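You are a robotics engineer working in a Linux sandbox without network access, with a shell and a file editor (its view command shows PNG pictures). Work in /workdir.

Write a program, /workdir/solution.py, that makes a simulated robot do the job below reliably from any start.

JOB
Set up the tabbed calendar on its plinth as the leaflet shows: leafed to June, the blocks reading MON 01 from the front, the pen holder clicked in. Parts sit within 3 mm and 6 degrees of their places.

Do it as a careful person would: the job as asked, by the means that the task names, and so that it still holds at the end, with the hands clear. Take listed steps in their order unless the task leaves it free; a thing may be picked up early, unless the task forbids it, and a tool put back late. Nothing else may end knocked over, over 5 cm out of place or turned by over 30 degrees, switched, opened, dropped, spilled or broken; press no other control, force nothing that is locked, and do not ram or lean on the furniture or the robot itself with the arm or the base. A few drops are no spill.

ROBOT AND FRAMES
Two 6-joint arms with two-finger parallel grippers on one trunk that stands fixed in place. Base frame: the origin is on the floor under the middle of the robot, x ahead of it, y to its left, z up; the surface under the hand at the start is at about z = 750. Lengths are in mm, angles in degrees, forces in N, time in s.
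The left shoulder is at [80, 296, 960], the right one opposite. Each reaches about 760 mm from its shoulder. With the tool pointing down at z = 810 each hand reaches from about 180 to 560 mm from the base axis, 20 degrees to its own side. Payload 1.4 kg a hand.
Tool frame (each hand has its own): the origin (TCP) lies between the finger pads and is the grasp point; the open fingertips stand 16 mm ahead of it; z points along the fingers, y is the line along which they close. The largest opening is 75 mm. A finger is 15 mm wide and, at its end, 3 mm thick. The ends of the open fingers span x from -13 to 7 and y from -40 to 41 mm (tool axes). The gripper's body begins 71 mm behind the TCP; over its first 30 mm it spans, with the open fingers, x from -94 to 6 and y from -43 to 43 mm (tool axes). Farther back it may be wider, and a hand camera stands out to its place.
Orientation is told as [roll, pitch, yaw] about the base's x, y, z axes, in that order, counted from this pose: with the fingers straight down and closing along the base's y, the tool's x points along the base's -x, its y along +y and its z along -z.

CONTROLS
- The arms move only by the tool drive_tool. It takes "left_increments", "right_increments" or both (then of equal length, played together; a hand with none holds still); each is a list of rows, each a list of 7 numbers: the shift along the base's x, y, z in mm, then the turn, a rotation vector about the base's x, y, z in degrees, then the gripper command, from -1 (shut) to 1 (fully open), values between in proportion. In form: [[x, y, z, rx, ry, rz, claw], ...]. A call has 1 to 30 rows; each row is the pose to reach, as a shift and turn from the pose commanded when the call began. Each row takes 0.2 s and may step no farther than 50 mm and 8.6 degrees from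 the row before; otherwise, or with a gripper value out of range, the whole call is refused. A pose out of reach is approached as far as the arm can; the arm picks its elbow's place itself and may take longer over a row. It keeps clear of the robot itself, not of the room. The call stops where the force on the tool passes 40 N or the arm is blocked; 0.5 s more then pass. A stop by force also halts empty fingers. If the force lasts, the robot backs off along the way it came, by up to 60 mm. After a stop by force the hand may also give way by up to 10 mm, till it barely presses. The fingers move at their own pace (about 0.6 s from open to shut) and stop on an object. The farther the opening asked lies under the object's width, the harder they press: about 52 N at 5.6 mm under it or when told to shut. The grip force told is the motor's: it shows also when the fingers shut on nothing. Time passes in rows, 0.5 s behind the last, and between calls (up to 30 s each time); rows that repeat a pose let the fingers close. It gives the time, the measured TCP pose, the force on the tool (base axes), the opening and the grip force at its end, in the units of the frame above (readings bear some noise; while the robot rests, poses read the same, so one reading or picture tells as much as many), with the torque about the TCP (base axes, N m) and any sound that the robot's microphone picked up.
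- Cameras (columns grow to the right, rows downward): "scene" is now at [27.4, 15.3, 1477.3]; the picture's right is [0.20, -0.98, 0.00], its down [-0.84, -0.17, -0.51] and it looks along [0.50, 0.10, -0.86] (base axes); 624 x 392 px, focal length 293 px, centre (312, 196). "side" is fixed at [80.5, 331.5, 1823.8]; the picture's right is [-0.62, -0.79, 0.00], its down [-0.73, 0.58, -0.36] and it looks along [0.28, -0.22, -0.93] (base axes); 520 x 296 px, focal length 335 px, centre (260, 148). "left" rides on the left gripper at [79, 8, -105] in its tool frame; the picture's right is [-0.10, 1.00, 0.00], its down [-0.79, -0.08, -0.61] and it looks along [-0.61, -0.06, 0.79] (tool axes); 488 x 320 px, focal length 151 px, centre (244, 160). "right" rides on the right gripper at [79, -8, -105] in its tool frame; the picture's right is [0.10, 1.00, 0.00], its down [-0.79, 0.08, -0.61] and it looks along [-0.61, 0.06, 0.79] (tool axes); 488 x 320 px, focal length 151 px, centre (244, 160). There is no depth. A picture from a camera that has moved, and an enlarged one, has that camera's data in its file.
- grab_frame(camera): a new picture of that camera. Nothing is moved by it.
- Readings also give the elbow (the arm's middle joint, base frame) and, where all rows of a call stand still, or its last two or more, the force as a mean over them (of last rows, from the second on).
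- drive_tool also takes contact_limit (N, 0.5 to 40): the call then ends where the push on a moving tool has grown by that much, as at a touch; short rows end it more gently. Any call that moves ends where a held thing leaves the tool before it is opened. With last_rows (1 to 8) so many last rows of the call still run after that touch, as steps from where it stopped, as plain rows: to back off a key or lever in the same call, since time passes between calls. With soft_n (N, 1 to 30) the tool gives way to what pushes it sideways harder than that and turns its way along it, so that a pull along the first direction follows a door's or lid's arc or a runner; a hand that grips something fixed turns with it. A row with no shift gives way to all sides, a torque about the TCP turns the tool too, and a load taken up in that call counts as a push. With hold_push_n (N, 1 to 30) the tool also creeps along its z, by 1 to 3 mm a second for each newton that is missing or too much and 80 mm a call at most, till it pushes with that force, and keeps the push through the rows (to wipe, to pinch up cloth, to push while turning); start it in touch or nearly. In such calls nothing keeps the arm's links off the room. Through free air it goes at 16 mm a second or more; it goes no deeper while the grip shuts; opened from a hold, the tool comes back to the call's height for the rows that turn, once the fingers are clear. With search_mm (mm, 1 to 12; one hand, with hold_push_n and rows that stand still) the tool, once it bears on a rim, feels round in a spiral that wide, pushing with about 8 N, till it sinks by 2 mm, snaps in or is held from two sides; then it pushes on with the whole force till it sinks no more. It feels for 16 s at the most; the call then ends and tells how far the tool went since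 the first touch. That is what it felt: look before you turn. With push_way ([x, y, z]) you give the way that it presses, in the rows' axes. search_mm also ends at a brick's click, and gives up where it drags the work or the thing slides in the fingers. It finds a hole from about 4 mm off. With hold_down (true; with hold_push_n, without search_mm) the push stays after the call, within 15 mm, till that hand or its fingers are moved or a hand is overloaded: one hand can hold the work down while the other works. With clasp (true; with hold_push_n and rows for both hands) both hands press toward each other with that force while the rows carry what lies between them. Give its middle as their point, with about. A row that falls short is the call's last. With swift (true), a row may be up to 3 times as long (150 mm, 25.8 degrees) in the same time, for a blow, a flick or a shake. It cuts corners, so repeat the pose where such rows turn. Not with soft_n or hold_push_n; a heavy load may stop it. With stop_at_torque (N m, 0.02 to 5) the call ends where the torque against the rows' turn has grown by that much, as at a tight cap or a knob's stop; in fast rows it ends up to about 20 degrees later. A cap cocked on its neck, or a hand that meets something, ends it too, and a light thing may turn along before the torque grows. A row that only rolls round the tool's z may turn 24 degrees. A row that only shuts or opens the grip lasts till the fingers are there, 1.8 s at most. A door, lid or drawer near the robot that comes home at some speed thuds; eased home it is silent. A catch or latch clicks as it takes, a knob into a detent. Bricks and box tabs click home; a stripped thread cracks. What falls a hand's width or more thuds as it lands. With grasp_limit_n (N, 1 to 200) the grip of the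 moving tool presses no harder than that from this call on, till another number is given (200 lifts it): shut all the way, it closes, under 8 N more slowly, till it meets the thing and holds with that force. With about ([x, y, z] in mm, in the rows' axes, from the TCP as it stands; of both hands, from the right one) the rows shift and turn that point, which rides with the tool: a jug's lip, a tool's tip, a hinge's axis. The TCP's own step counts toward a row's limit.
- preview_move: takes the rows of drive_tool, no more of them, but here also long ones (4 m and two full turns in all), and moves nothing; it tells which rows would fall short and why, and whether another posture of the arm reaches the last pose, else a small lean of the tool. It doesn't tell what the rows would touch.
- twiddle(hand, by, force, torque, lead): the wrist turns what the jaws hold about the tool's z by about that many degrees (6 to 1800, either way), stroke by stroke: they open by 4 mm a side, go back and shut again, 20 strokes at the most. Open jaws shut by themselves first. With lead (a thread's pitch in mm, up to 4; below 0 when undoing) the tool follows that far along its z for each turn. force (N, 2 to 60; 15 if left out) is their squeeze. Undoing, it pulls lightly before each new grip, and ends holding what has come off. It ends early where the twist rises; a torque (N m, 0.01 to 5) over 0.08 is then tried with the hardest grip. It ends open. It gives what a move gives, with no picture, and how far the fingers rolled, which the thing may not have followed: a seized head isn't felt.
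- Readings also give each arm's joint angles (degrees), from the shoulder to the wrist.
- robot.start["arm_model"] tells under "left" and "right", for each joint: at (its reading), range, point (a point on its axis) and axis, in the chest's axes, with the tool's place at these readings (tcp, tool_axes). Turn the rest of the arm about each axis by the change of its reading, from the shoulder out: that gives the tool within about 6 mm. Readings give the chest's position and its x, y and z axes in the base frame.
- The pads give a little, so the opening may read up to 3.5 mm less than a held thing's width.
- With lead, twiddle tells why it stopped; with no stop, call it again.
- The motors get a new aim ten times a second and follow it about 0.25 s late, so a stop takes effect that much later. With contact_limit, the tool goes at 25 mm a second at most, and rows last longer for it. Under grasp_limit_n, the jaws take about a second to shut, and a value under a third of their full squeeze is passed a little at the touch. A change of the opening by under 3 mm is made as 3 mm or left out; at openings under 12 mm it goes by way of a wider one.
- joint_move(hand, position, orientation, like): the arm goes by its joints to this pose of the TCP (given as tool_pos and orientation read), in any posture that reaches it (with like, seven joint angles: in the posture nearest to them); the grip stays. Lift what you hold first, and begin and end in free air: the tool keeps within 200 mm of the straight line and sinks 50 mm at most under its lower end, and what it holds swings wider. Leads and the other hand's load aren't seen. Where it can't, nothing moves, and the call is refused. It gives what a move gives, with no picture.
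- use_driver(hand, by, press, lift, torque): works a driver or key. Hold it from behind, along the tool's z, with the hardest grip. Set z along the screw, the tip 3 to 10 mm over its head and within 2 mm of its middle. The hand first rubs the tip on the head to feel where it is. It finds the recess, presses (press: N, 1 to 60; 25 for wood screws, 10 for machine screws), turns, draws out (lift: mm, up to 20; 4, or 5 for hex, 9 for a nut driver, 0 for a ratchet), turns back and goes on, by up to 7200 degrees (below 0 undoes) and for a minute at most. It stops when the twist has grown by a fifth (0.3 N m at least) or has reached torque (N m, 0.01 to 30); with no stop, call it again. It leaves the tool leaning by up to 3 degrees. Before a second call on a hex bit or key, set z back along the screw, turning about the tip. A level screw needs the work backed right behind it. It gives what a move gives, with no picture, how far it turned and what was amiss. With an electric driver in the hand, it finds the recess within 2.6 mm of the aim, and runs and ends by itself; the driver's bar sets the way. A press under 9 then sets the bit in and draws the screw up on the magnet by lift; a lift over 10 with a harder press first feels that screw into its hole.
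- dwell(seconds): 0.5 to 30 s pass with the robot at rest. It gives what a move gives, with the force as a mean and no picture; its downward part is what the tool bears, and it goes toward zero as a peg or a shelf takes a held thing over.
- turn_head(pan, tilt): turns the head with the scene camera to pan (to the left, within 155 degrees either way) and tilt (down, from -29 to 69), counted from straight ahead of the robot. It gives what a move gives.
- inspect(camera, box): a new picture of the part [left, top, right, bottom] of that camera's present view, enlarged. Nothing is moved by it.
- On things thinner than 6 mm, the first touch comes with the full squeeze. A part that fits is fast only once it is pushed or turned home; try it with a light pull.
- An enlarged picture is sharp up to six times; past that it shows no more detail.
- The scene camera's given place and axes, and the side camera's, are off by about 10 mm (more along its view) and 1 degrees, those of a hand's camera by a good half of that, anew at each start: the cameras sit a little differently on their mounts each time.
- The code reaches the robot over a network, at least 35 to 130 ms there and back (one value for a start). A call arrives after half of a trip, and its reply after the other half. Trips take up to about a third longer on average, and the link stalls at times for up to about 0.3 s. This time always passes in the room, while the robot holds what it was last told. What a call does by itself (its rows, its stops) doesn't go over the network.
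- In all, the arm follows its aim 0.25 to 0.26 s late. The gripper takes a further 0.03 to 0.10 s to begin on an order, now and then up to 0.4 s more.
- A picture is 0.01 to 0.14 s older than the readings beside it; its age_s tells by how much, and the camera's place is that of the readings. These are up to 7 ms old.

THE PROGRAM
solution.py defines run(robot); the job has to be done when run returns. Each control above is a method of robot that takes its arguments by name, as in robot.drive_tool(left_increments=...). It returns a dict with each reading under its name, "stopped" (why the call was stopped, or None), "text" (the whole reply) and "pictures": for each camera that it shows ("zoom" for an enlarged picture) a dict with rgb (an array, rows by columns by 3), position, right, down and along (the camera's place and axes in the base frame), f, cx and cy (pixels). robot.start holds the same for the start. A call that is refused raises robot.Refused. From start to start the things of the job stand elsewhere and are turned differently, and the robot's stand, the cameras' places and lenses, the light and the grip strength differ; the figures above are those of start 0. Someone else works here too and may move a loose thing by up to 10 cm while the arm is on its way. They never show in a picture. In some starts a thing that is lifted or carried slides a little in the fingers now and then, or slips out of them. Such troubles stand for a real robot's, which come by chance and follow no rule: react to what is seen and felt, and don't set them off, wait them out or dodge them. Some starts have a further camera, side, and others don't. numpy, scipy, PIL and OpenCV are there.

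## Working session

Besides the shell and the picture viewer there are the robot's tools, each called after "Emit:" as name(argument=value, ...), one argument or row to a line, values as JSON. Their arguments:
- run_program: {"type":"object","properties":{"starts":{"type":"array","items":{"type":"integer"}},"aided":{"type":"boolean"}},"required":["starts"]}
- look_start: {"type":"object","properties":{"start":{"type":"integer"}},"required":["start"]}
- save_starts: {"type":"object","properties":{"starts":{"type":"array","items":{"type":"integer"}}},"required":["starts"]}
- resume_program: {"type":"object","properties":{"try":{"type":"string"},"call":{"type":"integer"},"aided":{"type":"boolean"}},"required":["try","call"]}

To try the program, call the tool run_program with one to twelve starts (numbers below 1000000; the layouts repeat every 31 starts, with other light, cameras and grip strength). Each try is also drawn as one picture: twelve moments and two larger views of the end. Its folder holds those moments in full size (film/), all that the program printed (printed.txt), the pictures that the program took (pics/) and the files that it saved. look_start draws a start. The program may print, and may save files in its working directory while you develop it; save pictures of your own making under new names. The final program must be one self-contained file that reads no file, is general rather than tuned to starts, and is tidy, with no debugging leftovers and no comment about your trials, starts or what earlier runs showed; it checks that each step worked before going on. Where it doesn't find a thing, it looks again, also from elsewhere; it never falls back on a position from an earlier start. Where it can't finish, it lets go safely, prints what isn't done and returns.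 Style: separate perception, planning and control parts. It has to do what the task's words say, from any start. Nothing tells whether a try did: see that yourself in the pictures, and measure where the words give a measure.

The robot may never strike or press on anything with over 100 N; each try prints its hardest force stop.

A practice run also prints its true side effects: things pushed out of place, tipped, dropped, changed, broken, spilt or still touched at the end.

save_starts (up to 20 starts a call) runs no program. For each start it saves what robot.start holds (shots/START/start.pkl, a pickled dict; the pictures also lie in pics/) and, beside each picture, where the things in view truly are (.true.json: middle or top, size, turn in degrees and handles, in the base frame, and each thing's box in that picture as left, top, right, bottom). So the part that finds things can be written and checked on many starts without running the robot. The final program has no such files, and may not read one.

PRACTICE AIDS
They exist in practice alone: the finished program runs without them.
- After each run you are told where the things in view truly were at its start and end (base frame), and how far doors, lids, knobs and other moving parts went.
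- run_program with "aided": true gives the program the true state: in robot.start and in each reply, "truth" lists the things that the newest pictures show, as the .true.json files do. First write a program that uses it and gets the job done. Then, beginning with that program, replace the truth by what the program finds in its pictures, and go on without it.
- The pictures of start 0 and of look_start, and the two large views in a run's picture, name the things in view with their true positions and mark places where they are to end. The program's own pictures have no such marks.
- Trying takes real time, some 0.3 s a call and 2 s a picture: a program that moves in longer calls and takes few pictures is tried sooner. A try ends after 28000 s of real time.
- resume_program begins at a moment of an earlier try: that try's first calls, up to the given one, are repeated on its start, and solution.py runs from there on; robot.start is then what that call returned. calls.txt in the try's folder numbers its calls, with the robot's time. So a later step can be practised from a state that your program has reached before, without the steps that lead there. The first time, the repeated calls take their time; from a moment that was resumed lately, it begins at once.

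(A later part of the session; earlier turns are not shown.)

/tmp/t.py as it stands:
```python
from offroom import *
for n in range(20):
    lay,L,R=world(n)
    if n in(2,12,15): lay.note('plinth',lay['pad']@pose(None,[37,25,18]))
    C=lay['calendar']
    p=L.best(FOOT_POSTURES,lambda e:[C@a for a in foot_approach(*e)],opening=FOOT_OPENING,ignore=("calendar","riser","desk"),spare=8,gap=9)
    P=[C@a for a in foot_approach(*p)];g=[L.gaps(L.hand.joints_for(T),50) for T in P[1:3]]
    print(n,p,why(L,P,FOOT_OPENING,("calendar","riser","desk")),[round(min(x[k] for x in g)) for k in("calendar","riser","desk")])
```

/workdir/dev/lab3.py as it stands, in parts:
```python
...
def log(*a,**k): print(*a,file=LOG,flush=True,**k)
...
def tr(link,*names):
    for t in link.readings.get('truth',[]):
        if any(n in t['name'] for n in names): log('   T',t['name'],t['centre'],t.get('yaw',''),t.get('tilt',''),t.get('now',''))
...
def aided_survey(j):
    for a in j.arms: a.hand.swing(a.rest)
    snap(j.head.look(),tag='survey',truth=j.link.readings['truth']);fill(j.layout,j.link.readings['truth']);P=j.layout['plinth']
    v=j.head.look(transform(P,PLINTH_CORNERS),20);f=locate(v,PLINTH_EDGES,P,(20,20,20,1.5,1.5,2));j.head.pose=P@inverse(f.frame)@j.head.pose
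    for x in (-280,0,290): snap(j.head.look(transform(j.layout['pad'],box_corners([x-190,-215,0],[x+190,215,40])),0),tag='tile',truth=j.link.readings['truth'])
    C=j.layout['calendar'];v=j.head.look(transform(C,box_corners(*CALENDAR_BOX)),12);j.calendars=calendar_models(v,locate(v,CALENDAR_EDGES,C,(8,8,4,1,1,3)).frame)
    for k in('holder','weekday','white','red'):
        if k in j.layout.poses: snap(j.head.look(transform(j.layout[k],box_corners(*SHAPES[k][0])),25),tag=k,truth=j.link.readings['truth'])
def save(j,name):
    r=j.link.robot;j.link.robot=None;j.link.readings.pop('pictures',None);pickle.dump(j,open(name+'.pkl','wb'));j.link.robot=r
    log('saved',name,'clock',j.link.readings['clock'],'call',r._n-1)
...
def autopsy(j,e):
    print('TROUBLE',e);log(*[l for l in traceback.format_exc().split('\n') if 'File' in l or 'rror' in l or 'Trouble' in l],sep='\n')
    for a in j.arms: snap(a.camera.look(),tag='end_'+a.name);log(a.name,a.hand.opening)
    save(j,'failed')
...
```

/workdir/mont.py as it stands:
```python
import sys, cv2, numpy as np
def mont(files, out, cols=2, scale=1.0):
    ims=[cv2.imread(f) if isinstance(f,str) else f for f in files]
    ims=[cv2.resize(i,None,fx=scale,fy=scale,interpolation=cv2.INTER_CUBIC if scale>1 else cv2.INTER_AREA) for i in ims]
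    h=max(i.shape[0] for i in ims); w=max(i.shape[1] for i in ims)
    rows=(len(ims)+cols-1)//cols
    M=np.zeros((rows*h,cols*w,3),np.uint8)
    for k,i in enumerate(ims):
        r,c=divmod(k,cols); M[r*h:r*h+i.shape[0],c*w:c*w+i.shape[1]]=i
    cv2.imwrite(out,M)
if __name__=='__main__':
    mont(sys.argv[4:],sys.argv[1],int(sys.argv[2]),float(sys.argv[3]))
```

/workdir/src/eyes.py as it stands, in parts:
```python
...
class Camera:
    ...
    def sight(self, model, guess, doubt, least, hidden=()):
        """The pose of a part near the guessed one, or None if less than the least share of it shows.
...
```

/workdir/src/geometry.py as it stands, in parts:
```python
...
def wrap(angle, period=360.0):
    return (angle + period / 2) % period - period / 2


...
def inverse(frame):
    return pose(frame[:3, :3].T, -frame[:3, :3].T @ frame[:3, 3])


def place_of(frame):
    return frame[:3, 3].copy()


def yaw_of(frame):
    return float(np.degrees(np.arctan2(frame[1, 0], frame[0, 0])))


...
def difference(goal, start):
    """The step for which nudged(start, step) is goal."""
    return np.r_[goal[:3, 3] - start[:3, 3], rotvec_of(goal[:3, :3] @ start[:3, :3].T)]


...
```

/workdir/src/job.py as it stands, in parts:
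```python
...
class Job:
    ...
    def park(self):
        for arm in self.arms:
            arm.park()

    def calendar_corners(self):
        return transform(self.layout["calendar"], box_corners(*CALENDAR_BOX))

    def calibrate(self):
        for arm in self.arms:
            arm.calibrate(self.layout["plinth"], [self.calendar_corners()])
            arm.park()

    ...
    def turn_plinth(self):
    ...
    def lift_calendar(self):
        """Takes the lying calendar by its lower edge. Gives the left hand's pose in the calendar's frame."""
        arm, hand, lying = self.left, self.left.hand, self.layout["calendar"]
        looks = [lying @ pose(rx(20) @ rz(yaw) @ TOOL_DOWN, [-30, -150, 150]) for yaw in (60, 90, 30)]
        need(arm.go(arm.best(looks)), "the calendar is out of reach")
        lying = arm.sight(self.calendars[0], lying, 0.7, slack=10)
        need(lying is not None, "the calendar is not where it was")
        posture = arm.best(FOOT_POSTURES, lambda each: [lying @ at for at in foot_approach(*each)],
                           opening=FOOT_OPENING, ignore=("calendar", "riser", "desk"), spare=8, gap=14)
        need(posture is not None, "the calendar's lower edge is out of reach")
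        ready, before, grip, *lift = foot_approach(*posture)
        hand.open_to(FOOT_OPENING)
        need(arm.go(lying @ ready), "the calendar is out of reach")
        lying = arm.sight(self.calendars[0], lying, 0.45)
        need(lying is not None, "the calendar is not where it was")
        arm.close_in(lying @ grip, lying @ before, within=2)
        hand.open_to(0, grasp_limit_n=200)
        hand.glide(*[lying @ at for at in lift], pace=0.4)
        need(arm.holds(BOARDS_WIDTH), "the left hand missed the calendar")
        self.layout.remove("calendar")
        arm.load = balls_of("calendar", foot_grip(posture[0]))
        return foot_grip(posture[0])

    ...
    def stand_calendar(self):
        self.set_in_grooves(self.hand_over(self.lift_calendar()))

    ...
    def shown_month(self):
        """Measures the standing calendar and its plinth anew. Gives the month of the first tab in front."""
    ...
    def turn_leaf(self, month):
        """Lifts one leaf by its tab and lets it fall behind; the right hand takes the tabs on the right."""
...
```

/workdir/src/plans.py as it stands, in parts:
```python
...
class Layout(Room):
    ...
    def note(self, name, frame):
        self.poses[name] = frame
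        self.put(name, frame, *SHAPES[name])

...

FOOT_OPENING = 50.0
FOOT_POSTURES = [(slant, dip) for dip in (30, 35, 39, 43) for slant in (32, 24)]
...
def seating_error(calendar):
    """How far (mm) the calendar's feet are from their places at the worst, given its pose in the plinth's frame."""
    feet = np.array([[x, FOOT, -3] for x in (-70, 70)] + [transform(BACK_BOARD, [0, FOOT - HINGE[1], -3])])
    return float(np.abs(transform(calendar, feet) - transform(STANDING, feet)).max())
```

```bash
cd /workdir && sed -i 's/FOOT_OPENING = 50.0/FOOT_OPENING = 58.0/' src/plans.py && sed -i 's/ignore=("calendar", "riser", "desk"), spare=8, gap=14)/ignore=("calendar", "riser", "desk"), spare=8, gap=9)/' src/job.py && sed -i 's/(T),50)/(T),58)/; s/range(20)/(0,2,8,12,13,16)/' /tmp/t.py && ./py /tmp/t.py
cat > solution.py <<'E'
import sys; sys.path.insert(0,'/workdir/dev')
from lab3 import *
def run(robot):
    j=Job(robot)
    try:
        aided_survey(j);j.calibrate();save(j,'calibrated')
        while abs(wrap(yaw_of(j.layout['plinth'])-yaw_of(j.layout['pad'])))>8:
            j.turn_plinth();j.park();j.layout.note('plinth',j.head.sight(PLINTH_EDGES,j.layout['plinth'],(8,8,.3,.1,.1,4),0.5,[j.calendar_corners()]));tr(j.link,'plinth');log(place_of(j.layout['plinth']),yaw_of(j.layout['plinth']));save(j,'turned')
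        j.stand_calendar();save(j,'stood')
        for m in range(6):
            k=j.shown_month() if not getattr(sys.modules['lab3'],'MOCK',0) else (j.park(),m)[1]
            log('month',k,'seat',round(seating_error(inverse(j.layout['plinth'])@j.layout['calendar']),1),difference(inverse(j.layout['plinth'])@j.layout['calendar'],STANDING));tr(j.link,'tabbed cal')
            if k>=5: break
            j.turn_leaf(k)
        j.park();save(j,'leafed')
    except Trouble as e: autopsy(j,e)
E
./py dev/mock.py 0 1 2 3 4 5 6 7 8 9 10 11 12 13 14 15 16 17 18 19
```

```text
0 (32, 30) surroundings:80/J4:20 surroundings:69/J5:27 surroundings:62/J5:26 surroundings:63/J5:25 surroundings:63/J4:23 [9, 17, 8]
2 (32, 30) robot:47/J5:25 robot:20/J3:26 robot:44/J3:25 robot:72/J3:25 surroundings:93/J5:31 [9, 17, 8]
8 (32, 30) robot:44/J5:25 robot:17/J5:26 robot:41/J3:26 robot:76/J3:26 surroundings:87/J5:29 [9, 17, 8]
12 (24, 43) robot:37/J5:37 robot:8/J5:37 robot:24/J5:36 robot:66/J5:36 surroundings:85/J5:36 [8, 22, 9]
13 (32, 43) upper arm:31/J3:30 robot:10/J3:27 robot:26/J3:25 robot:70/J3:27 surroundings:78/J3:37 [6, 21, 9]
16 (32, 30) robot:68/J4:23 robot:33/J5:28 robot:23/J5:27 robot:57/J5:26 surroundings:59/J4:25 [9, 17, 8]
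mock 0 clock 188.0 calls 122 cpu 6
mock 1 clock 188.0 calls 121 cpu 6
mock 2 clock 219.6 calls 143 cpu 6
mock 3 clock 188.0 calls 121 cpu 6
mock 4 clock 189.2 calls 122 cpu 6
mock 5 clock 186.8 calls 122 cpu 6
mock 6 clock 188.0 calls 121 cpu 6
mock 7 clock 188.4 calls 123 cpu 6
mock 8 clock 192.6 calls 123 cpu 6
mock 9 clock 189.4 calls 122 cpu 6
mock 10 clock 187.0 calls 123 cpu 6
mock 11 clock 188.8 calls 123 cpu 6
mock 12 clock 247.2 calls 162 cpu 13
mock 13 clock 188.2 calls 121 cpu 6
mock 14 clock 189.2 calls 123 cpu 6
mock 15 clock 212.4 calls 140 cpu 6
mock 16 clock 189.6 calls 124 cpu 8
mock 17 clock 189.2 calls 123 cpu 6
mock 18 clock 186.4 calls 121 cpu 6
mock 19 clock 189.0 calls 121 cpu 6
```

Emit:
run_program(
  starts=[13,3,12],
  aided=true,
)

```text
start 13: the program ran to its end; ended at 239 s after 158 calls; force stops 0; side effects: none; picture: runs/034_start13/film.png
truly, at the start (base frame, mm): calendar plinth middle [416.0, -88.0, 764.0], turned -90.0 degrees; date cube middle [418.0, -419.0, 770.0], turned 125.0 degrees; tabbed calendar middle [383.0, 250.0, 794.0], turned -90.0 degrees; weekday block middle [350.0, -368.0, 770.0], turned -169.0 degrees; date cube middle [479.0, -478.0, 770.0], turned 166.0 degrees; desk pen middle [487.0, -380.0, 827.0], turned -90.0 degrees; pen holder middle [488.0, -322.0, 807.0], turned -90.0 degrees; desk pad middle [388.0, -50.0, 752.0], turned -90.0 degrees; back board middle [372.0, 250.0, 792.0], turned to -0.0 degrees (shut 0.0, open 28.0); tabbed january leaf middle [392.0, 248.0, 798.0], turned to -0.0 degrees (shut 0.0, open 329.0); tabbed march leaf middle [393.0, 248.0, 798.0], turned to -0.0 degrees (shut 0.0, open 329.0); tabbed may leaf middle [393.0, 248.0, 797.0], turned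 to -0.0 degrees (shut 0.0, open 329.0); tabbed july leaf middle [393.0, 248.0, 797.0], turned to -0.0 degrees (shut 0.0, open 329.0); tabbed september leaf middle [394.0, 248.0, 796.0], turned to -0.0 degrees (shut 0.0, open 329.0); tabbed november leaf middle [394.0, 248.0, 796.0], turned to -0.0 degrees (shut 0.0, open 329.0); tabbed february leaf middle [392.0, 252.0, 798.0], turned to -0.0 degrees (shut 0.0, open 329.0)
truly, at the end (base frame, mm): calendar plinth middle [416.0, -88.0, 764.0], turned -90.0 degrees; date cube middle [418.0, -419.0, 770.0], turned 125.0 degrees; tabbed calendar middle [427.0, -69.0, 855.0], turned -90.0 degrees; weekday block middle [350.0, -368.0, 770.0], turned -169.0 degrees; date cube middle [479.0, -478.0, 770.0], turned 166.0 degrees; desk pen middle [487.0, -380.0, 827.0], turned -90.0 degrees; pen holder middle [488.0, -322.0, 807.0], turned -90.0 degrees; memo block middle [399.0, 254.0, 773.0], turned -95.0 degrees; pen middle [390.0, -710.0, 755.0], turned -10.0 degrees; drilled block middle [488.0, -350.0, 772.0], turned -90.0 degrees; pen middle [350.0, -755.0, 755.0], turned 5.0 degrees; highlighter middle [370.0, -805.0, 759.0], turned -4.0 degrees
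truly, parts that move: back board turns from 0 (shut) to 28 (open) degrees: -0 at the start, -0 to 27.6 on the way, 27.6 at the end; tabbed january leaf turns from 0 (shut) to 329 (open) degrees: -0 at the start, -0 to 330.1 on the way, 329.2 at the end; tabbed march leaf turns from 0 (shut) to 329 (open) degrees: -0 at the start, -0 to 329.9 on the way, 329.2 at the end; tabbed may leaf turns from 0 (shut) to 329 (open) degrees: -0 at the start, -0 to 329.2 on the way, 329.2 at the end; tabbed july leaf turns from 0 (shut) to 329 (open) degrees: -0 at the start, -0 to -0 on the way, -0 at the end; tabbed september leaf turns from 0 (shut) to 329 (open) degrees: -0 at the start, -0 to -0 on the way, -0 at the end; tabbed november leaf turns from 0 (shut) to 329 (open) degrees: -0 at the start, -0 to -0 on the way, -0 at the end; tabbed february leaf turns from 0 (shut) to 329 (open) degrees: -0 at the start, -0 to 330.1 on the way, 329.2 at the end

start 3: the program ran to its end; ended at 147 s after 102 calls; force stops 0; side effects: none; picture: runs/034_start3/film.png
truly, at the start (base frame, mm): calendar plinth middle [510.0, 42.0, 764.0], turned -90.0 degrees; date cube middle [654.0, -266.0, 768.0], turned 10.0 degrees; tabbed calendar middle [480.0, 379.0, 794.0], turned -90.0 degrees; weekday block middle [396.0, -213.0, 770.0], turned -174.0 degrees; date cube middle [467.0, -317.0, 770.0], turned -122.0 degrees; desk pen middle [579.0, -251.0, 827.0], turned -90.0 degrees; pen holder middle [580.0, -193.0, 807.0], turned -90.0 degrees; desk pad middle [482.0, 79.0, 752.0], turned -90.0 degrees; back board middle [468.0, 379.0, 792.0], turned to -0.0 degrees (shut 0.0, open 28.0); pen middle [450.0, -655.0, 755.0], turned 5.0 degrees; pen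 middle [490.0, -610.0, 755.0], turned -10.0 degrees; tabbed january leaf middle [488.0, 377.0, 798.0], turned to -0.0 degrees (shut 0.0, open 329.0); tabbed march leaf middle [489.0, 377.0, 798.0], turned to -0.0 degrees (shut 0.0, open 329.0); tabbed may leaf middle [489.0, 377.0, 797.0], turned to -0.0 degrees (shut 0.0, open 329.0); tabbed july leaf middle [489.0, 377.0, 797.0], turned to -0.0 degrees (shut 0.0, open 329.0); tabbed september leaf middle [490.0, 377.0, 796.0], turned to -0.0 degrees (shut 0.0, open 329.0)
truly, at the end (base frame, mm): calendar plinth middle [510.0, 42.0, 764.0], turned -90.0 degrees; date cube middle [654.0, -266.0, 768.0], turned 10.0 degrees; tabbed calendar middle [526.0, 60.0, 855.0], turned -90.0 degrees; weekday block middle [396.0, -213.0, 770.0], turned -174.0 degrees; date cube middle [467.0, -317.0, 770.0], turned -122.0 degrees; desk pen middle [579.0, -251.0, 827.0], turned -90.0 degrees; pen holder middle [580.0, -193.0, 807.0], turned -90.0 degrees; tabbed november leaf middle [527.0, 58.0, 866.0], turned to -0.0 degrees (shut 0.0, open 329.0); tabbed september leaf middle [526.0, 58.0, 865.0], turned to -0.0 degrees (shut 0.0, open 329.0); tabbed july leaf middle [526.0, 58.0, 865.0], turned to -0.0 degrees (shut 0.0, open 329.0); tabbed may leaf middle [525.0, 58.0, 865.0], turned to -0.0 degrees (shut 0.0, open 329.0); tabbed march leaf middle [525.0, 58.0, 865.0], turned to -0.0 degrees (shut 0.0, open 329.0); tabbed january leaf middle [524.0, 58.0, 865.0], turned to -0.0 degrees (shut 0.0, open 329.0); tabbed december leaf middle [527.0, 62.0, 866.0], turned to -0.0 degrees (shut 0.0, open 329.0); tabbed october leaf middle [527.0, 62.0, 865.0], turned to -0.0 degrees (shut 0.0, open 329.0); tabbed august leaf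 middle [526.0, 62.0, 865.0], turned to -0.0 degrees (shut 0.0, open 329.0)
truly, parts that move: back board turns from 0 (shut) to 28 (open) degrees: -0 at the start, -0 to -0 on the way, -0 at the end; tabbed january leaf turns from 0 (shut) to 329 (open) degrees: -0 at the start, -0 to -0 on the way, -0 at the end; tabbed march leaf turns from 0 (shut) to 329 (open) degrees: -0 at the start, -0 to -0 on the way, -0 at the end; tabbed may leaf turns from 0 (shut) to 329 (open) degrees: -0 at the start, -0 to -0 on the way, -0 at the end; tabbed july leaf turns from 0 (shut) to 329 (open) degrees: -0 at the start, -0 to -0 on the way, -0 at the end; tabbed september leaf turns from 0 (shut) to 329 (open) degrees: -0 at the start, -0 to -0 on the way, -0 at the end; tabbed february leaf turns from 0 (shut) to 329 (open) degrees: -0 at the start, -0 to -0 on the way, -0 at the end; tabbed april leaf turns from 0 (shut) to 329 (open) degrees: -0 at the start, -0 to -0 on the way, -0 at the end
TROUBLE the calendar does not stand in its grooves

start 12: the program crashed; ended at 109 s after 74 calls; force stops 0; side effects: none; picture: runs/034_start12/film.png
truly, at the start (base frame, mm): calendar plinth middle [409.0, 61.0, 764.0], turned 80.0 degrees; date cube middle [542.0, -315.0, 769.0], turned 128.0 degrees; tabbed calendar middle [377.0, 339.0, 794.0], turned -91.0 degrees; weekday block middle [306.0, -270.0, 770.0], turned -83.0 degrees; date cube middle [252.0, -299.0, 770.0], turned -155.0 degrees; desk pen middle [475.0, -292.0, 827.0], turned -90.0 degrees; pen holder middle [476.0, -234.0, 807.0], turned -91.0 degrees; desk pad middle [379.0, 39.0, 752.0], turned -91.0 degrees; tabbed january leaf middle [386.0, 337.0, 798.0], turned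 to -0.0 degrees (shut 0.0, open 329.0); tabbed march leaf middle [386.0, 337.0, 798.0], turned to -0.0 degrees (shut 0.0, open 329.0); tabbed may leaf middle [386.0, 337.0, 797.0], turned to -0.0 degrees (shut 0.0, open 329.0); back board middle [366.0, 339.0, 792.0], turned to -0.0 degrees (shut 0.0, open 28.0); tabbed july leaf middle [387.0, 337.0, 797.0], turned to -0.0 degrees (shut 0.0, open 329.0); tabbed september leaf middle [387.0, 337.0, 796.0], turned to -0.0 degrees (shut 0.0, open 329.0); tabbed november leaf middle [387.0, 337.0, 796.0], turned to -0.0 degrees (shut 0.0, open 329.0); drilled block middle [476.0, -262.0, 772.0], turned -91.0 degrees
truly, at the end (base frame, mm): calendar plinth middle [376.0, -2.0, 764.0], turned 14.0 degrees; date cube middle [542.0, -315.0, 769.0], turned 128.0 degrees; tabbed calendar middle [377.0, 339.0, 794.0], turned -91.0 degrees; weekday block middle [306.0, -270.0, 770.0], turned -83.0 degrees; date cube middle [252.0, -299.0, 770.0], turned -155.0 degrees; desk pen middle [475.0, -292.0, 827.0], turned -90.0 degrees; pen holder middle [477.0, -234.0, 807.0], turned -91.0 degrees; back board middle [366.0, 339.0, 792.0], turned to -0.0 degrees (shut 0.0, open 28.0); tabbed february leaf middle [386.0, 341.0, 798.0], turned to -0.0 degrees (shut 0.0, open 329.0); tabbed april leaf middle [386.0, 341.0, 798.0], turned to -0.0 degrees (shut 0.0, open 329.0); tabbed june leaf middle [386.0, 341.0, 797.0], turned to -0.0 degrees (shut 0.0, open 329.0); tabbed august leaf middle [387.0, 341.0, 797.0], turned to -0.0 degrees (shut 0.0, open 329.0); tabbed january leaf middle [386.0, 337.0, 798.0], turned to -0.0 degrees (shut 0.0, open 329.0); tabbed october leaf middle [387.0, 341.0, 796.0], turned to -0.0 degrees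 (shut 0.0, open 329.0); tabbed march leaf middle [386.0, 337.0, 798.0], turned to -0.0 degrees (shut 0.0, open 329.0); tabbed december leaf middle [387.0, 341.0, 796.0], turned to -0.0 degrees (shut 0.0, open 329.0)
truly, parts that move: tabbed january leaf turns from 0 (shut) to 329 (open) degrees: -0 at the start, -0 to -0 on the way, -0 at the end; tabbed march leaf turns from 0 (shut) to 329 (open) degrees: -0 at the start, -0 to -0 on the way, -0 at the end; tabbed may leaf turns from 0 (shut) to 329 (open) degrees: -0 at the start, -0 to -0 on the way, -0 at the end; back board turns from 0 (shut) to 28 (open) degrees: -0 at the start, -0 to -0 on the way, -0 at the end; tabbed july leaf turns from 0 (shut) to 329 (open) degrees: -0 at the start, -0 to -0 on the way, -0 at the end; tabbed september leaf turns from 0 (shut) to 329 (open) degrees: -0 at the start, -0 to -0 on the way, -0 at the end; tabbed november leaf turns from 0 (shut) to 329 (open) degrees: -0 at the start, -0 to -0 on the way, -0 at the end; tabbed february leaf turns from 0 (shut) to 329 (open) degrees: -0 at the start, -0 to -0 on the way, -0 at the end
Traceback (most recent call last):
  File "solution.py", line 8, in run
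    j.turn_plinth();j.park();j.layout.note('plinth',j.head.sight(PLINTH_EDGES,j.layout['plinth'],(8,8,.3,.1,.1,4),0.5,[j.calendar_corners()]));tr(j.link,'plinth');log(place_of(j.layout['plinth']),yaw_of(j.layout['plinth']));save(j,'turned')
                             ~~~~~~~~~~~~~^^^^^^^^^^^^^^^^^^^^^^^^^^^^^^^^^^^^^^^^^^^^^^^^^^^^^^^^^^^^^^^^^^^^^^^^^^^^^^^^^^^^^^^^^^^^^^^^^^^^
  File "/workdir/src/plans.py", line 19, in note
    self.put(name, frame, *SHAPES[name])
    ~~~~~~~~^^^^^^^^^^^^^^^^^^^^^^^^^^^^
  File "/workdir/src/room.py", line 47, in put
    self.add(name, frame, *boxes)
    ~~~~~~~~^^^^^^^^^^^^^^^^^^^^^
  File "/workdir/src/room.py", line 42, in add
    self.groups.setdefault(name, []).extend(
    ~~~~~~~~~~~~~~~~~~~~~~~~~~~~~~~~~~~~~~~^
  File "/workdir/src/room.py", line 43, in <genexpr>
    (frame @ offset(*np.add(low, high) / 2), np.subtract(high, low) / 2) for low, high in boxes)
     ~~~~~~^~~~~~~~~~~~~~~~~~~~~~~~~~~~~~~~
ValueError: matmul: Input operand 0 does not have enough dimensions (has 0, gufunc core with signature (n?,k),(k,m?)->(n?,m?) requires 1)
```

```bash
cd /workdir && grep -v calibrate runs/034_start13/log.txt; echo; grep -v calibrate runs/034_start3/log.txt; echo; grep -v calibrate runs/034_start12/log.txt; grep -A100 turn_plinth runs/034_start12/trace.txt | cut -c1-190
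```

```text
 [2] aided_survey 0.91 240 [-10.4 -11.2  -4.1  -0.6   1.1  -0.8] sp [0.2 0.1 0.4]
 [6] aided_survey 0.64 83 [-0.6 -0.8  1.  -0.1  0.8  0. ] sp [0.4 0.3 0.6]
 [11] measure_mount 1.0 38 [ 4.6  6.5 -4.5 -0.2 -0.1 -0.3] sp [0.3 0.9 0.4]
 [17] measure_mount 1.0 40 [ 3.3  2.7  0.2  0.1  0.4 -0. ] sp [0.3 0.9 0.4]
 [24] lift_calendar 0.96 213 [-0.5  0.5 -3.   0.6  0.8 -0.3] sp [0.1 0.1 0.2]
 [25] lift_calendar 0.9 180 [-5.8  3.  -6.5  0.4  0.9  0.3] sp [0.2 0.2 0.2]
 [26] take_by_rings 0.86 193 [-4.4 -3.9 -0.6  1.5  1.9 -2.6] sp [0.1 0.2 0.3]
 [27] take_by_rings 0.79 187 [ 3.5 -3.5 -3.   0.2  0.2 -0.6] sp [0.1 0.2 0.1]
 [28] watch_calendar 0.84 197 [ 0.3 -0.5 -6.1 -0.9 -1.1 -0. ] sp [0.4 0.2 0.2]
 [29] watch_calendar 0.71 93 [ 0.4 -1.6  0.3 -0.3 -0.4  0. ] sp [0.2 0.2 0.3]
 [30] watch_calendar 0.83 194 [-2.   1.6  0.6 -0.2 -0.3  0.3] sp [0.4 0.2 0.2]
 [31] watch_calendar 0.71 71 [ 0.5 -1.8 -0.3 -0.3 -0.1 -0. ] sp [0.2 0.3 0.5]
 [32] watch_calendar 0.84 197 [ 0.4 -1.5  0.6 -0.4 -0.3 -0. ] sp [0.4 0.2 0.2]
 [33] watch_calendar 0.71 79 [ 0.4 -1.8 -0.  -0.3 -0.2 -0. ] sp [0.2 0.2 0.4]
 [34] watch_calendar 0.86 204 [ 2.5 -1.  -0.3 -0.1  0.4 -0.1] sp [0.3 0.2 0.2]
 [35] watch_calendar 0.7 70 [ 0.4 -1.6 -0.  -0.2 -0.1  0. ] sp [0.2 0.3 0.5]
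saved stood clock 129.9 call 95
 [36] shown_month 0.94 67 [ 0.2 -0.3  0.9  0.   0.1  0. ] sp [0.4 0.3 0.5]
 [37] shown_month 0.81 96 [ 0.1  0.1 -0.   0.  -0.   0. ] sp [0.1 0.1 0.3]
month 0 seat 1.1 [ 0.4  2.6  0.6 -0.6  0.1 -0.1]
   T tabbed calendar [430.0, -70.0, 855.0] -90.0 76 
 [38] turn_leaf 0.72 119 [ 0.5 -0.  -6.4 -0.7  0.3 -0.4] sp [0.2 0.2 0.1]
 [39] shown_month 0.92 65 [-1.1  1.1  0.1 -0.  -0.  -0.6] sp [0.4 0.3 0.5]
 [40] shown_month 0.82 97 [ 0. -0. -0.  0. -0. -0.] sp [0.1 0.1 0.3]
month 1 seat 1.5 [-0.8  1.5  0.7 -0.6  0.1 -0.7]
   T tabbed calendar [429.0, -69.0, 855.0] -91.0 76 
 [41] turn_leaf 0.82 84 [-2.4 -0.7 -6.2  0.3 -0.  -0.1] sp [0.3 0.2 0.1]
 [42] shown_month 0.85 60 [-0.9 -1.  -0.1  0.   0.1  0.7] sp [0.4 0.3 0.5]
 [43] shown_month 0.8 96 [-0. -0.  0.  0. -0.  0.] sp [0.1 0.1 0.2]
month 2 seat 1.5 [ 0.2  0.7  0.6 -0.7  0.1 -0. ]
   T tabbed calendar [428.0, -70.0, 855.0] -90.0 76 
 [44] turn_leaf 0.85 41 [-1.2  0.  -4.2  0.1 -0.8  0.5] sp [1.2 0.3 0.6]
 [45] shown_month 0.92 65 [-0.   0.3 -0.1  0.1  0.2 -0. ] sp [0.4 0.3 0.5]
 [46] shown_month 0.79 94 [ 0.  0. -0.  0. -0.  0.] sp [0.1 0.1 0.3]
month 3 seat 2.2 [-0.1  0.7  0.5 -1.   0.1 -0.1]
   T tabbed calendar [428.0, -70.0, 855.0] -90.0 76 
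 [47] turn_leaf 0.88 71 [-1.1 -0.6 -5.2  0.2 -0.6 -0.1] sp [0.4 0.3 0.1]
 [48] shown_month 0.94 67 [ 0.2 -0.7 -0.5 -0.3  0.1  0.4] sp [0.4 0.3 0.5]
 [49] shown_month 0.82 99 [-0. -0.  0.  0. -0. -0.] sp [0.1 0.1 0.2]
month 4 seat 2.5 [ 0.5  0.9  0.  -1.1 -0.1  0.3]
   T tabbed calendar [428.0, -71.0, 855.0] -90.0 76 
 [50] turn_leaf 0.9 35 [ 0.8 -0.4 -4.8 -0.1 -0.1 -0.2] sp [1.1 0.3 0.7]
 [51] shown_month 0.92 65 [-1.3  0.6  0.5  0.4 -0.3 -0.4] sp [0.4 0.3 0.5]
 [52] shown_month 0.78 94 [ 0.  0.  0. -0. -0.  0.] sp [0.1 0.1 0.3]
month 5 seat 2.7 [-0.1 -0.3  0.5 -0.8  0.3 -0.1]
   T tabbed calendar [427.0, -69.0, 855.0] -90.0 76 
saved leafed clock 239.0 call 158

 [2] aided_survey 0.9 239 [-15.6   9.1  -4.8  -0.1   1.1  -0.2] sp [0.3 0.1 0.4]
 [6] aided_survey 0.65 84 [-3.4 -0.1  1.  -0.1  0.8 -0. ] sp [0.6 0.5 0.7]
 [11] measure_mount 1.0 40 [-1.5  2.3  3.  -0.4  0.1 -0.1] sp [0.3 0.9 0.4]
 [17] measure_mount 1.0 40 [-8.4 -1.7  2.7  0.3  0.4  0.1] sp [0.4 0.8 0.4]
 [28] lift_calendar 0.98 217 [-1.4 -2.6 -0.3  0.2  0.6 -0.4] sp [0.1 0.1 0.2]
 [29] lift_calendar 0.91 195 [-1.2  6.4 -1.4  0.1  0.6  0.8] sp [0.2 0.1 0.1]
 [30] take_by_rings 0.84 191 [-3.2  1.9 -6.4  1.2  1.1 -0.4] sp [0.1 0.2 0.3]
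 [31] take_by_rings 0.77 175 [ 2.7 -3.3 -0.7  0.3  0.1 -0.3] sp [0.1 0.2 0.1]
 [32] watch_calendar 0.82 184 [-0.6 -2.2 -3.6 -0.7 -1.4 -0.5] sp [0.3 0.2 0.1]
 [33] watch_calendar 0.76 109 [-1.  -3.3  0.5 -0.3 -0.3 -0.3] sp [0.2 0.2 0.2]
 [34] watch_calendar 0.85 196 [-3.  -0.2 -0.3 -0.2 -0.1 -0.2] sp [0.3 0.2 0.1]
 [35] watch_calendar 0.77 77 [-1.1 -3.5  0.1 -0.2  0.  -0.3] sp [0.2 0.3 0.4]
 [36] watch_calendar 0.82 190 [-1.3 -3.   0.2 -0.3 -0.  -0.3] sp [0.3 0.2 0.1]
 [37] watch_calendar 0.8 83 [-1.  -3.5  0.1 -0.3 -0.1 -0.4] sp [0.2 0.3 0.4]
 [38] watch_calendar 0.82 193 [ 2.8 -1.8 -0.2 -0.2  0.4 -0.4] sp [0.3 0.2 0.1]
 [39] watch_calendar 0.77 76 [-1.  -3.4  0.1 -0.3 -0.1 -0.3] sp [0.2 0.3 0.4]
  File "solution.py", line 9, in run
  File "/workdir/src/job.py", line 155, in stand_calendar
  File "/workdir/src/job.py", line 152, in set_in_grooves
    need(seating_error(seen) < 2.2, "the calendar does not stand in its grooves")
  File "/workdir/src/cell.py", line 13, in need
    raise Trouble(what)
cell.Trouble: the calendar does not stand in its grooves
left 0.0
right 34.2
saved failed clock 145.7 call 102

 [2] aided_survey 0.85 225 [-12.9   8.9  10.4   0.8   1.4  -0.4] sp [0.4 0.1 0.8]
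 [6] aided_survey 0.66 86 [-1.   0.9 -0.2 -0.1  0.6  0.7] sp [0.4 0.5 0.7]
 [11] measure_mount 1.0 40 [ 1.   3.2  3.3  0.3  0.3 -0.4] sp [0.3 0.9 0.4]
 [17] measure_mount 1.0 39 [ 1.6 -4.3 -3.3 -0.1  0.3  0.2] sp [0.3 0.9 0.4]
 [23] turn_plinth 0.85 126 [-2.3  2.8 -0.  -0.   0.1  0.5] sp [0.1 0.2 0.2]
  HALT right stopped in row 17 (right hand): the held thing left the tool; the commanded pose is now the measured one  [45.3 51.8 56.8 67.8 91.1 40.6]
 [24] run 0.03 8 [ 3.5 -0.7  0.  -0.  -0.   1. ] sp [0.5 0.3 0.3]
38 60.6 r 1 turn_plinth/open_to/send2 [246.9, -492.4, 1013.8] [-1.7, -1.8, -0.5] w 75.1 0.2 F [2.2, -0.5, 2.0] 
39 64.9 r 18 turn_plinth/go/send2 [363.6, 30.9, 855.6] [-1.2, -2.7, 76.6] w 75.1 0.1 F [-2.7, -3.7, 0.5] 
40 65.7 r 1 turn_plinth/go/send2 [351.1, 46.7, 849.6] [-1.3, -3.1, 78.8] w 75.1 0.1 F [-2.6, -4.6, -0.3] 
42 67.1 r 3 close_in/glide/send2 [372.9, 74.1, 798.1] [-1.2, -2.1, 79.7] w 75.1 0.0 F [-1.8, -3.1, 1.0] 
43 67.9 r 1 settle/settle/send2 [373.0, 75.9, 799.4] [-0.9, -2.6, 79.6] w 75.1 0.0 F [-0.6, -1.2, -0.3] 
   settled True [ 0.  -0.7  0.1 -0.6 -0.1  0.2]
44 68.7 r 1 close_in/glide/send2 [371.6, 74.6, 789.2] [-1.1, -2.0, 79.8] w 75.1 0.1 F [-0.7, -0.5, 0.6] 
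45 69.4 r 1 settle/settle/send2 [372.3, 74.2, 788.0] [-1.4, -2.1, 79.7] w 75.1 0.1 F [1.9, 2.3, 1.7] 
46 70.2 r 1 settle/settle/send2 [372.3, 74.2, 788.3] [-1.3, -2.2, 79.7] w 75.1 0.0 F [-2.3, -4.0, -1.0] 
   settled True [ 0.7  1.2  1.2 -0.2  0.2  0. ]
47 71.4 r 3 turn_plinth/lean/send2 [372.5, 74.7, 787.5] [-1.4, -2.3, 79.7] w 75.1 0.0 F [-4.3, -5.0, 0.8] 
48 72.4 r 1 turn_plinth/open_to/send2 [372.3, 74.4, 787.5] [-1.3, -2.2, 79.7] w 70.9 10.8 F [-4.8, -5.7, 2.3] 
49 73.7 r 1 turn_plinth/open_to/send2 [372.4, 74.4, 787.5] [-1.3, -2.2, 79.7] w 70.6 54.8 F [-5.0, -7.0, 1.1] 
50 74.4 r 1 turn_plinth/glide/send2 [373.8, 72.4, 788.2] [-1.1, -1.8, 79.4] w 70.6 54.9 F [-1.4, -1.0, -2.7] 
51 75.2 r 1 settle/settle/send2 [373.5, 72.7, 788.9] [-1.0, -1.6, 79.5] w 70.6 54.1 F [-5.0, -7.3, -5.0] 
52 76.0 r 1 settle/settle/send2 [373.8, 72.3, 789.1] [-0.8, -1.3, 79.4] w 70.6 54.2 F [-5.5, -6.1, -3.3] 
53 76.8 r 1 settle/settle/send2 [373.8, 72.5, 789.1] [-0.8, -1.2, 79.4] w 70.6 54.4 F [-8.0, -9.9, -3.9] 
   settled True [ 1.7  0.5  4.2  0.8 -0.5 -0.1]
54 78.3 r 4 turn_plinth/glide/send2 [376.0, 43.6, 789.0] [-1.3, -3.9, 80.1] w 70.6 54.8 F [5.8, 9.6, -2.8] 
55 79.3 r 1 settle/settle/send2 [374.1, 31.6, 791.2] [-0.1, -1.9, 79.2] w 70.6 54.5 F [-0.4, 0.2, -5.3] 
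   settled True [ 1.3  0.9  2.1 -0.1 -1.2  0.1]
56 81.1 r 6 turn_plinth/glide/send2 [330.8, 22.3, 833.9] [1.0, 1.1, 79.0] w 70.6 54.2 F [3.9, 4.2, -6.4] 
57 81.9 r 1 settle/settle/send2 [338.9, 30.5, 848.0] [-0.6, -2.2, 79.2] w 70.6 55.0 F [4.0, 5.0, -7.4] 
58 82.7 r 1 settle/settle/send2 [340.6, 35.0, 855.0] [-0.9, -2.8, 79.3] w 70.6 54.5 F [-2.9, -4.6, -6.4] 
59 83.4 r 1 settle/settle/send2 [337.3, 28.2, 845.3] [-0.4, -1.8, 79.0] w 70.6 54.4 F [3.6, 5.2, -6.3] 
   settled False [ 2.4  5.3  3.8  0.1 -0.8  0.3]
60 87.8 r 18 turn_plinth/glide/send2 [365.8, 45.6, 860.0] [1.6, -3.5, 4.7] w 0.0 38.0 F [0.1, 0.4, 0.1] stopped in row 17 (right hand): the held thing left the tool; the commanded pose is no
61 92.0 r 18 settle/glide/send2 [398.0, 29.7, 873.7] [4.7, -1.9, -49.0] w 0.0 38.2 F [5.5, 4.5, 0.2] 
62 94.2 r 8 settle/glide/send2 [409.7, 21.9, 871.3] [4.5, 0.5, -72.3] w 0.0 38.2 F [3.5, 2.9, 0.1] 
63 94.9 r 1 settle/settle/send2 [397.9, 21.5, 851.6] [1.1, -0.5, -71.8] w 0.0 39.0 F [-5.4, -5.5, -0.3] 
64 95.7 r 1 settle/settle/send2 [400.9, 23.2, 851.6] [1.8, -0.3, -71.8] w 0.0 38.8 F [2.6, 0.9, 0.6] 
   settled True [-1.   0.7 -0.5  1.1 -0.1  0. ]
65 97.1 r 4 turn_plinth/glide/send2 [438.3, 25.3, 799.3] [2.6, 0.5, -72.0] w 0.0 38.6 F [-5.3, -4.2, 0.4] 
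66 97.8 r 1 settle/settle/send2 [435.2, 23.3, 792.0] [2.1, 0.2, -71.7] w 0.0 38.6 F [-0.9, -0.1, 1.2] 
67 98.6 r 1 settle/settle/send2 [435.3, 23.6, 797.9] [1.8, 0.0, -71.6] w 0.0 38.7 F [-5.2, -3.1, 0.0] 
68 99.4 r 1 settle/settle/send2 [435.7, 22.0, 794.6] [1.9, -0.2, -71.8] w 0.0 38.8 F [1.7, 1.4, 0.7] 
   settled True [-0.3  0.9  0.5  0.9 -0.1  0. ]
69 100.4 r 2 turn_plinth/glide/send2 [434.5, 22.1, 792.5] [1.8, 0.6, -71.9] w 0.0 38.7 F [5.1, 2.5, 2.7] 
70 101.5 r 3 turn_plinth/lean/send2 [434.3, 22.4, 791.5] [1.8, 0.9, -71.8] w 0.0 38.4 F [0.2, 1.2, 3.1] 
71 103.3 r 1 let_go/open_to/send2 [431.6, 22.6, 794.1] [1.3, 1.2, -71.6] w 75.1 0.0 F [-0.5, -0.4, 0.1] 
72 104.7 r 4 let_go/glide/send2 [431.7, 21.0, 865.4] [1.0, 1.0, -71.6] w 75.1 0.1 F [-2.1, -0.7, -1.9] 
73 108.8 r 17 park/go/send2 [248.0, -495.8, 1015.1] [-2.4, -1.4, -0.8] w 75.1 0.1 F [1.3, -0.6, 1.6] 
```

View /workdir/runs/034_start3/film.png

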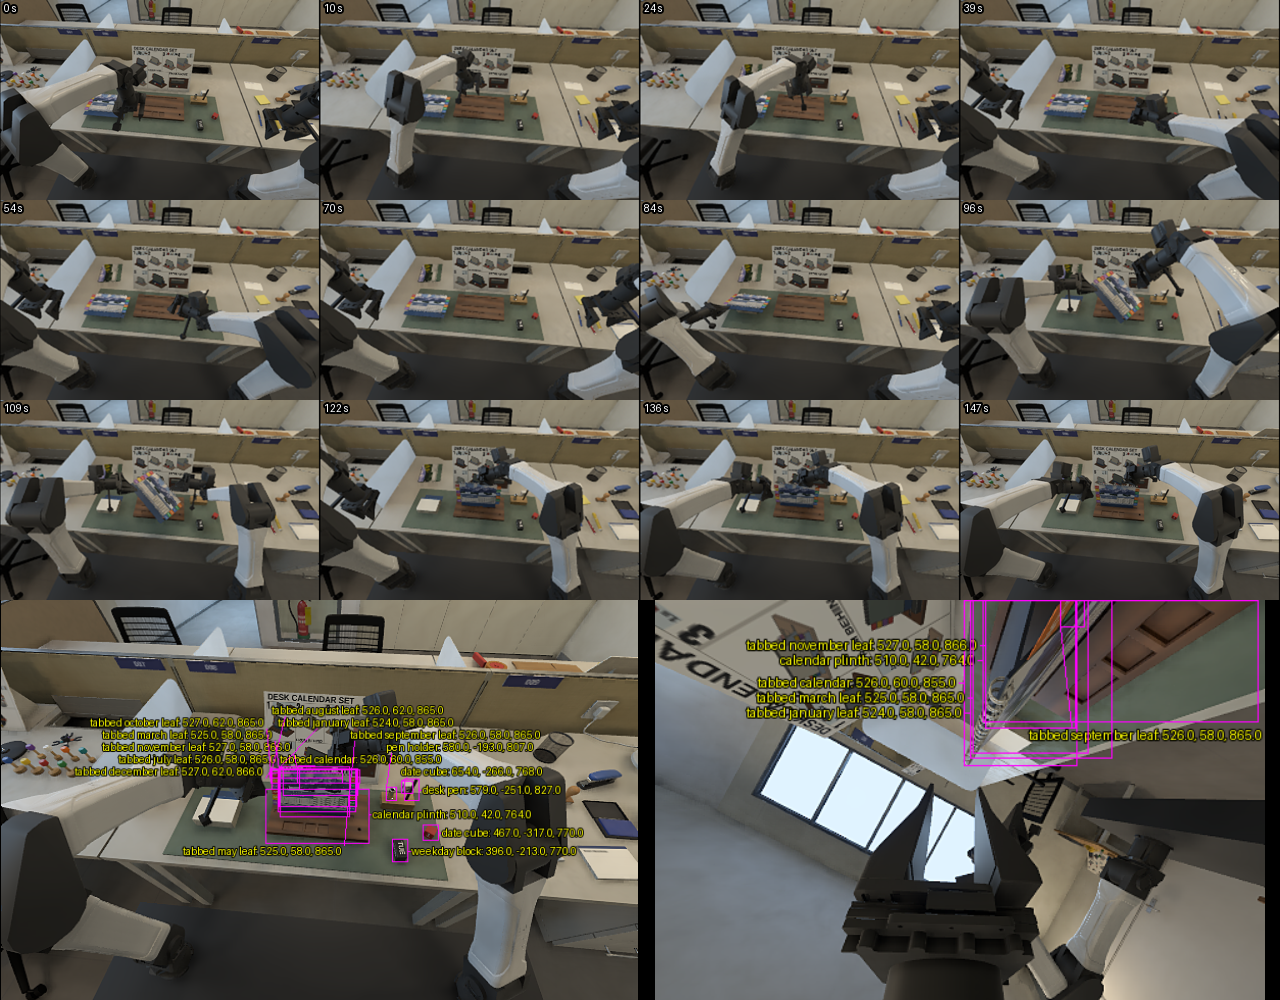

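```bash
cd /workdir && for s in 3 13; do grep -A26 "set_in_grooves/glide" runs/034_start$s/trace.txt | head -34 | cut -c1-150; echo; done
```

```text
79 127.7 r 2 set_in_grooves/glide/send2 [536.8, 37.0, 971.4] [-31.4, -45.4, 111.7] w 11.2 59.1 F [3.7, 2.0, -1.6] 
80 128.5 r 1 settle/settle/send2 [536.6, 37.4, 970.9] [-31.4, -45.4, 111.7] w 11.2 60.5 F [-4.9, -1.2, -2.9] 
81 129.4 r 1 settle/settle/send2 [538.1, 40.1, 973.1] [-32.4, -45.8, 112.6] w 11.2 59.9 F [-5.6, -2.8, -3.4] 
82 130.2 r 1 settle/settle/send2 [537.1, 38.9, 972.0] [-31.9, -45.7, 112.2] w 11.2 60.1 F [-5.6, -2.5, -3.9] 
83 131.0 r 1 settle/settle/send2 [537.4, 39.4, 973.1] [-32.0, -45.7, 112.3] w 11.2 60.3 F [-7.9, -3.7, -4.6] 
   settled True [ 0.4  0.4  0.5  0.2 -0.4  0.2]
85 132.8 r 1 set_in_grooves/glide/send2 [535.8, 39.4, 967.4] [-31.3, -46.9, 112.1] w 11.2 60.4 F [3.3, 2.1, 0.7] 
86 133.6 r 1 settle/settle/send2 [536.7, 37.9, 960.9] [-30.6, -46.6, 111.6] w 11.2 60.0 F [-5.0, -0.9, -2.9] 
87 134.4 r 1 settle/settle/send2 [535.9, 38.9, 962.4] [-30.8, -46.6, 111.8] w 11.2 60.2 F [7.1, 2.5, -2.4] 
88 135.3 r 1 settle/settle/send2 [535.9, 39.4, 962.8] [-31.2, -46.4, 112.5] w 11.2 59.9 F [4.4, 2.6, -0.9] 
89 136.1 r 1 settle/settle/send2 [536.7, 38.0, 964.6] [-31.1, -46.7, 112.0] w 11.2 59.6 F [7.2, 3.7, -1.4] 
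   settled True [-0.3  0.2 -0.2 -0.1 -0.2  0. ]
91 137.9 r 1 set_in_grooves/glide/send2 [536.8, 35.3, 965.1] [-31.1, -46.5, 111.9] w 11.2 59.9 F [6.2, 2.9, -1.3] 
92 138.8 r 1 settle/settle/send2 [536.7, 36.8, 964.8] [-31.3, -46.6, 112.1] w 11.2 60.4 F [-0.4, -0.5, -1.9] 
93 139.6 r 1 settle/settle/send2 [537.5, 36.1, 963.8] [-31.4, -46.6, 112.1] w 11.2 59.7 F [-1.3, 0.1, -2.3] 
   settled True [-0.1 -0.7  0.9 -0.1  0.1  0. ]
95 141.6 r 2 set_in_grooves/glide/send2 [537.8, 36.6, 957.6] [-31.6, -46.6, 112.3] w 11.2 59.9 F [-2.2, -2.0, -1.3] 
96 142.6 r 2 set_in_grooves/glide/send2 [538.7, 37.2, 951.9] [-31.4, -46.5, 112.0] w 11.2 60.7 F [-0.3, -1.1, 0.5] 
97 143.4 r 1 set_in_grooves/glide/send2 [539.8, 37.0, 953.2] [-32.0, -46.6, 112.5] w 11.2 59.7 F [4.8, 2.3, -0.5] 
98 144.5 r 1 let_go/open_to/send2 [543.3, 40.6, 958.9] [-34.6, -47.1, 114.7] w 34.2 0.1 F [4.1, 2.3, -0.6] 
99 145.7 r 3 let_go/glide/send2 [535.9, 7.2, 1004.1] [-39.1, -47.5, 118.3] w 34.2 0.0 F [3.3, 1.5, 0.0] 

75 113.6 r 2 set_in_grooves/glide/send2 [440.2, -93.6, 969.5] [-31.9, -45.8, 112.9] w 11.3 51.9 F [0.2, 1.2, 0.5] 
76 114.3 r 1 settle/settle/send2 [440.8, -91.4, 971.9] [-32.3, -46.2, 113.6] w 11.3 51.8 F [-1.3, -0.6, -2.1] 
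77 115.1 r 1 settle/settle/send2 [442.9, -90.7, 973.9] [-33.4, -46.1, 114.4] w 11.3 52.0 F [2.7, 0.5, -2.7] 
78 115.9 r 1 settle/settle/send2 [442.3, -90.6, 973.1] [-32.8, -46.4, 113.6] w 11.3 52.0 F [-1.3, -0.5, -2.2] 
79 116.7 r 1 settle/settle/send2 [442.4, -90.9, 973.4] [-32.8, -46.4, 113.6] w 11.3 52.0 F [0.0, 0.2, -1.9] 
80 117.5 r 1 settle/settle/send2 [442.3, -90.9, 973.9] [-32.8, -46.4, 113.6] w 11.3 51.7 F [1.1, 0.4, -2.3] 
81 118.2 r 1 settle/settle/send2 [442.3, -90.8, 973.4] [-32.8, -46.4, 113.6] w 11.3 51.9 F [-1.2, -0.5, -2.7] 
82 119.0 r 1 settle/settle/send2 [442.1, -91.0, 973.7] [-32.7, -46.4, 113.5] w 11.3 52.1 F [-0.7, -0.7, -4.2] 
   settled True [ 0.8  0.   1.5 -0.  -0.3  0.6]
84 120.6 r 1 set_in_grooves/glide/send2 [442.8, -90.0, 968.5] [-33.0, -47.0, 114.6] w 11.3 52.3 F [-3.8, 0.9, -0.9] 
85 121.5 r 1 settle/settle/send2 [439.9, -90.5, 965.5] [-31.5, -47.1, 113.5] w 11.3 52.5 F [-1.6, -0.6, -4.4] 
86 122.3 r 1 settle/settle/send2 [441.4, -91.3, 968.4] [-32.3, -47.0, 114.0] w 11.3 52.4 F [-2.3, 0.3, -2.7] 
   settled True [ 0.1  0.2  0.   0.1 -0.  -0.2]
88 124.2 r 1 set_in_grooves/glide/send2 [443.3, -93.6, 966.9] [-32.0, -47.1, 113.2] w 11.3 52.2 F [-0.6, -0.9, -1.0] 
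   settled True [ 0.3 -0.4  0.6 -0.  -0.1  0.1]
90 126.2 r 2 set_in_grooves/glide/send2 [443.1, -93.2, 958.8] [-31.9, -47.2, 113.2] w 11.3 51.7 F [0.6, -0.1, -0.6] 
91 127.0 r 1 set_in_grooves/glide/send2 [442.9, -92.8, 954.8] [-31.6, -47.1, 113.1] w 11.3 52.2 F [-2.0, -0.1, 0.5] 
92 127.8 r 1 set_in_grooves/glide/send2 [443.3, -92.3, 955.1] [-32.1, -47.2, 113.4] w 11.3 51.9 F [4.0, 0.9, 0.9] 
93 128.7 r 1 let_go/open_to/send2 [446.9, -91.6, 957.4] [-33.9, -47.2, 114.7] w 34.3 0.1 F [2.2, -0.2, 0.8] 
94 129.9 r 3 let_go/glide/send2 [441.8, -130.5, 998.6] [-38.1, -46.9, 118.5] w 34.3 0.1 F [-0.6, 0.0, -1.8] 
96 134.3 l 13 park/go/send2 [256.3, 488.2, 1012.2] [-0.8, 0.0, 0.2] w 0.0 41.0 F [-3.9, -3.3, -2.4] 
97 138.6 r 18 park/go/send2 [255.8, -498.6, 1014.6] [-2.0, -3.0, -0.7] w 34.3 0.0 F [-1.3, 1.1, -0.8] 
99 140.0 r 1 turn_leaf/open_to/send2 [255.6, -498.7, 1014.6] [-2.1, -2.9, -1.0] w 0.0 37.1 F [-1.4, 1.2, 0.0] 
100 143.7 r 15 turn_leaf/go/send2 [373.0, -252.5, 835.4] [69.9, -1.7, -42.3] w 0.0 37.3 F [-0.3, -1.4, 2.2] 
102 145.4 r 3 close_in/glide/send2 [424.4, -236.1, 815.1] [69.3, -1.7, -45.2] w 0.0 37.6 F [-3.4, -1.6, 3.6] 
103 146.2 r 1 settle/settle/send2 [423.3, -234.4, 812.1] [68.4, -1.2, -45.4] w 0.0 37.2 F [0.1, 1.6, -2.9] 
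   settled True [ 1.   0.6  0.2  0.1 -0.2 -0.2]
104 147.4 r 3 close_in/glide/send2 [422.5, -203.9, 812.7] [68.6, -0.7, -45.6] w 0.0 36.8 F [0.4, -0.8, 1.1] 
105 148.1 r 1 settle/settle/send2 [424.7, -205.5, 813.6] [68.8, -1.8, -46.0] w 0.0 37.3 F [-1.3, 0.9, -2.0] 
   settled True [-0.6  0.6 -0.6  0.6  0.5  0.4]
106 152.3 r 18 turn_leaf/glide/send2 [372.2, -189.5, 1053.9] [75.0, -1.1, -30.3] w 0.0 37.6 F [-3.1, 0.0, -1.0] 
107 154.3 r 7 turn_leaf/glide/send2 [491.3, -188.2, 1049.2] [75.3, -1.1, -30.3] w 0.0 37.2 F [-5.6, 0.1, -0.7] 
108 155.3 r 2 turn_leaf/glide/send2 [457.8, -234.7, 1066.5] [75.1, -1.6, -30.5] w 0.0 37.2 F [0.0, 1.1, -1.5] 
109 159.1 r 15 park/go/send2 [251.7, -497.5, 1012.7] [-1.9, -2.4, -1.1] w 0.0 37.3 F [3.2, -0.8, 0.4] 
```

```bash
cd /workdir && python3 mont.py /tmp/a.png 3 0.8 runs/034_start3/dbg_001* runs/034_start3/dbg_005* runs/034_start12/dbg_005* runs/034_start13/dbg_005* runs/034_start13/dbg_039* runs/034_start13/dbg_051*
```

```text
(no output)
```

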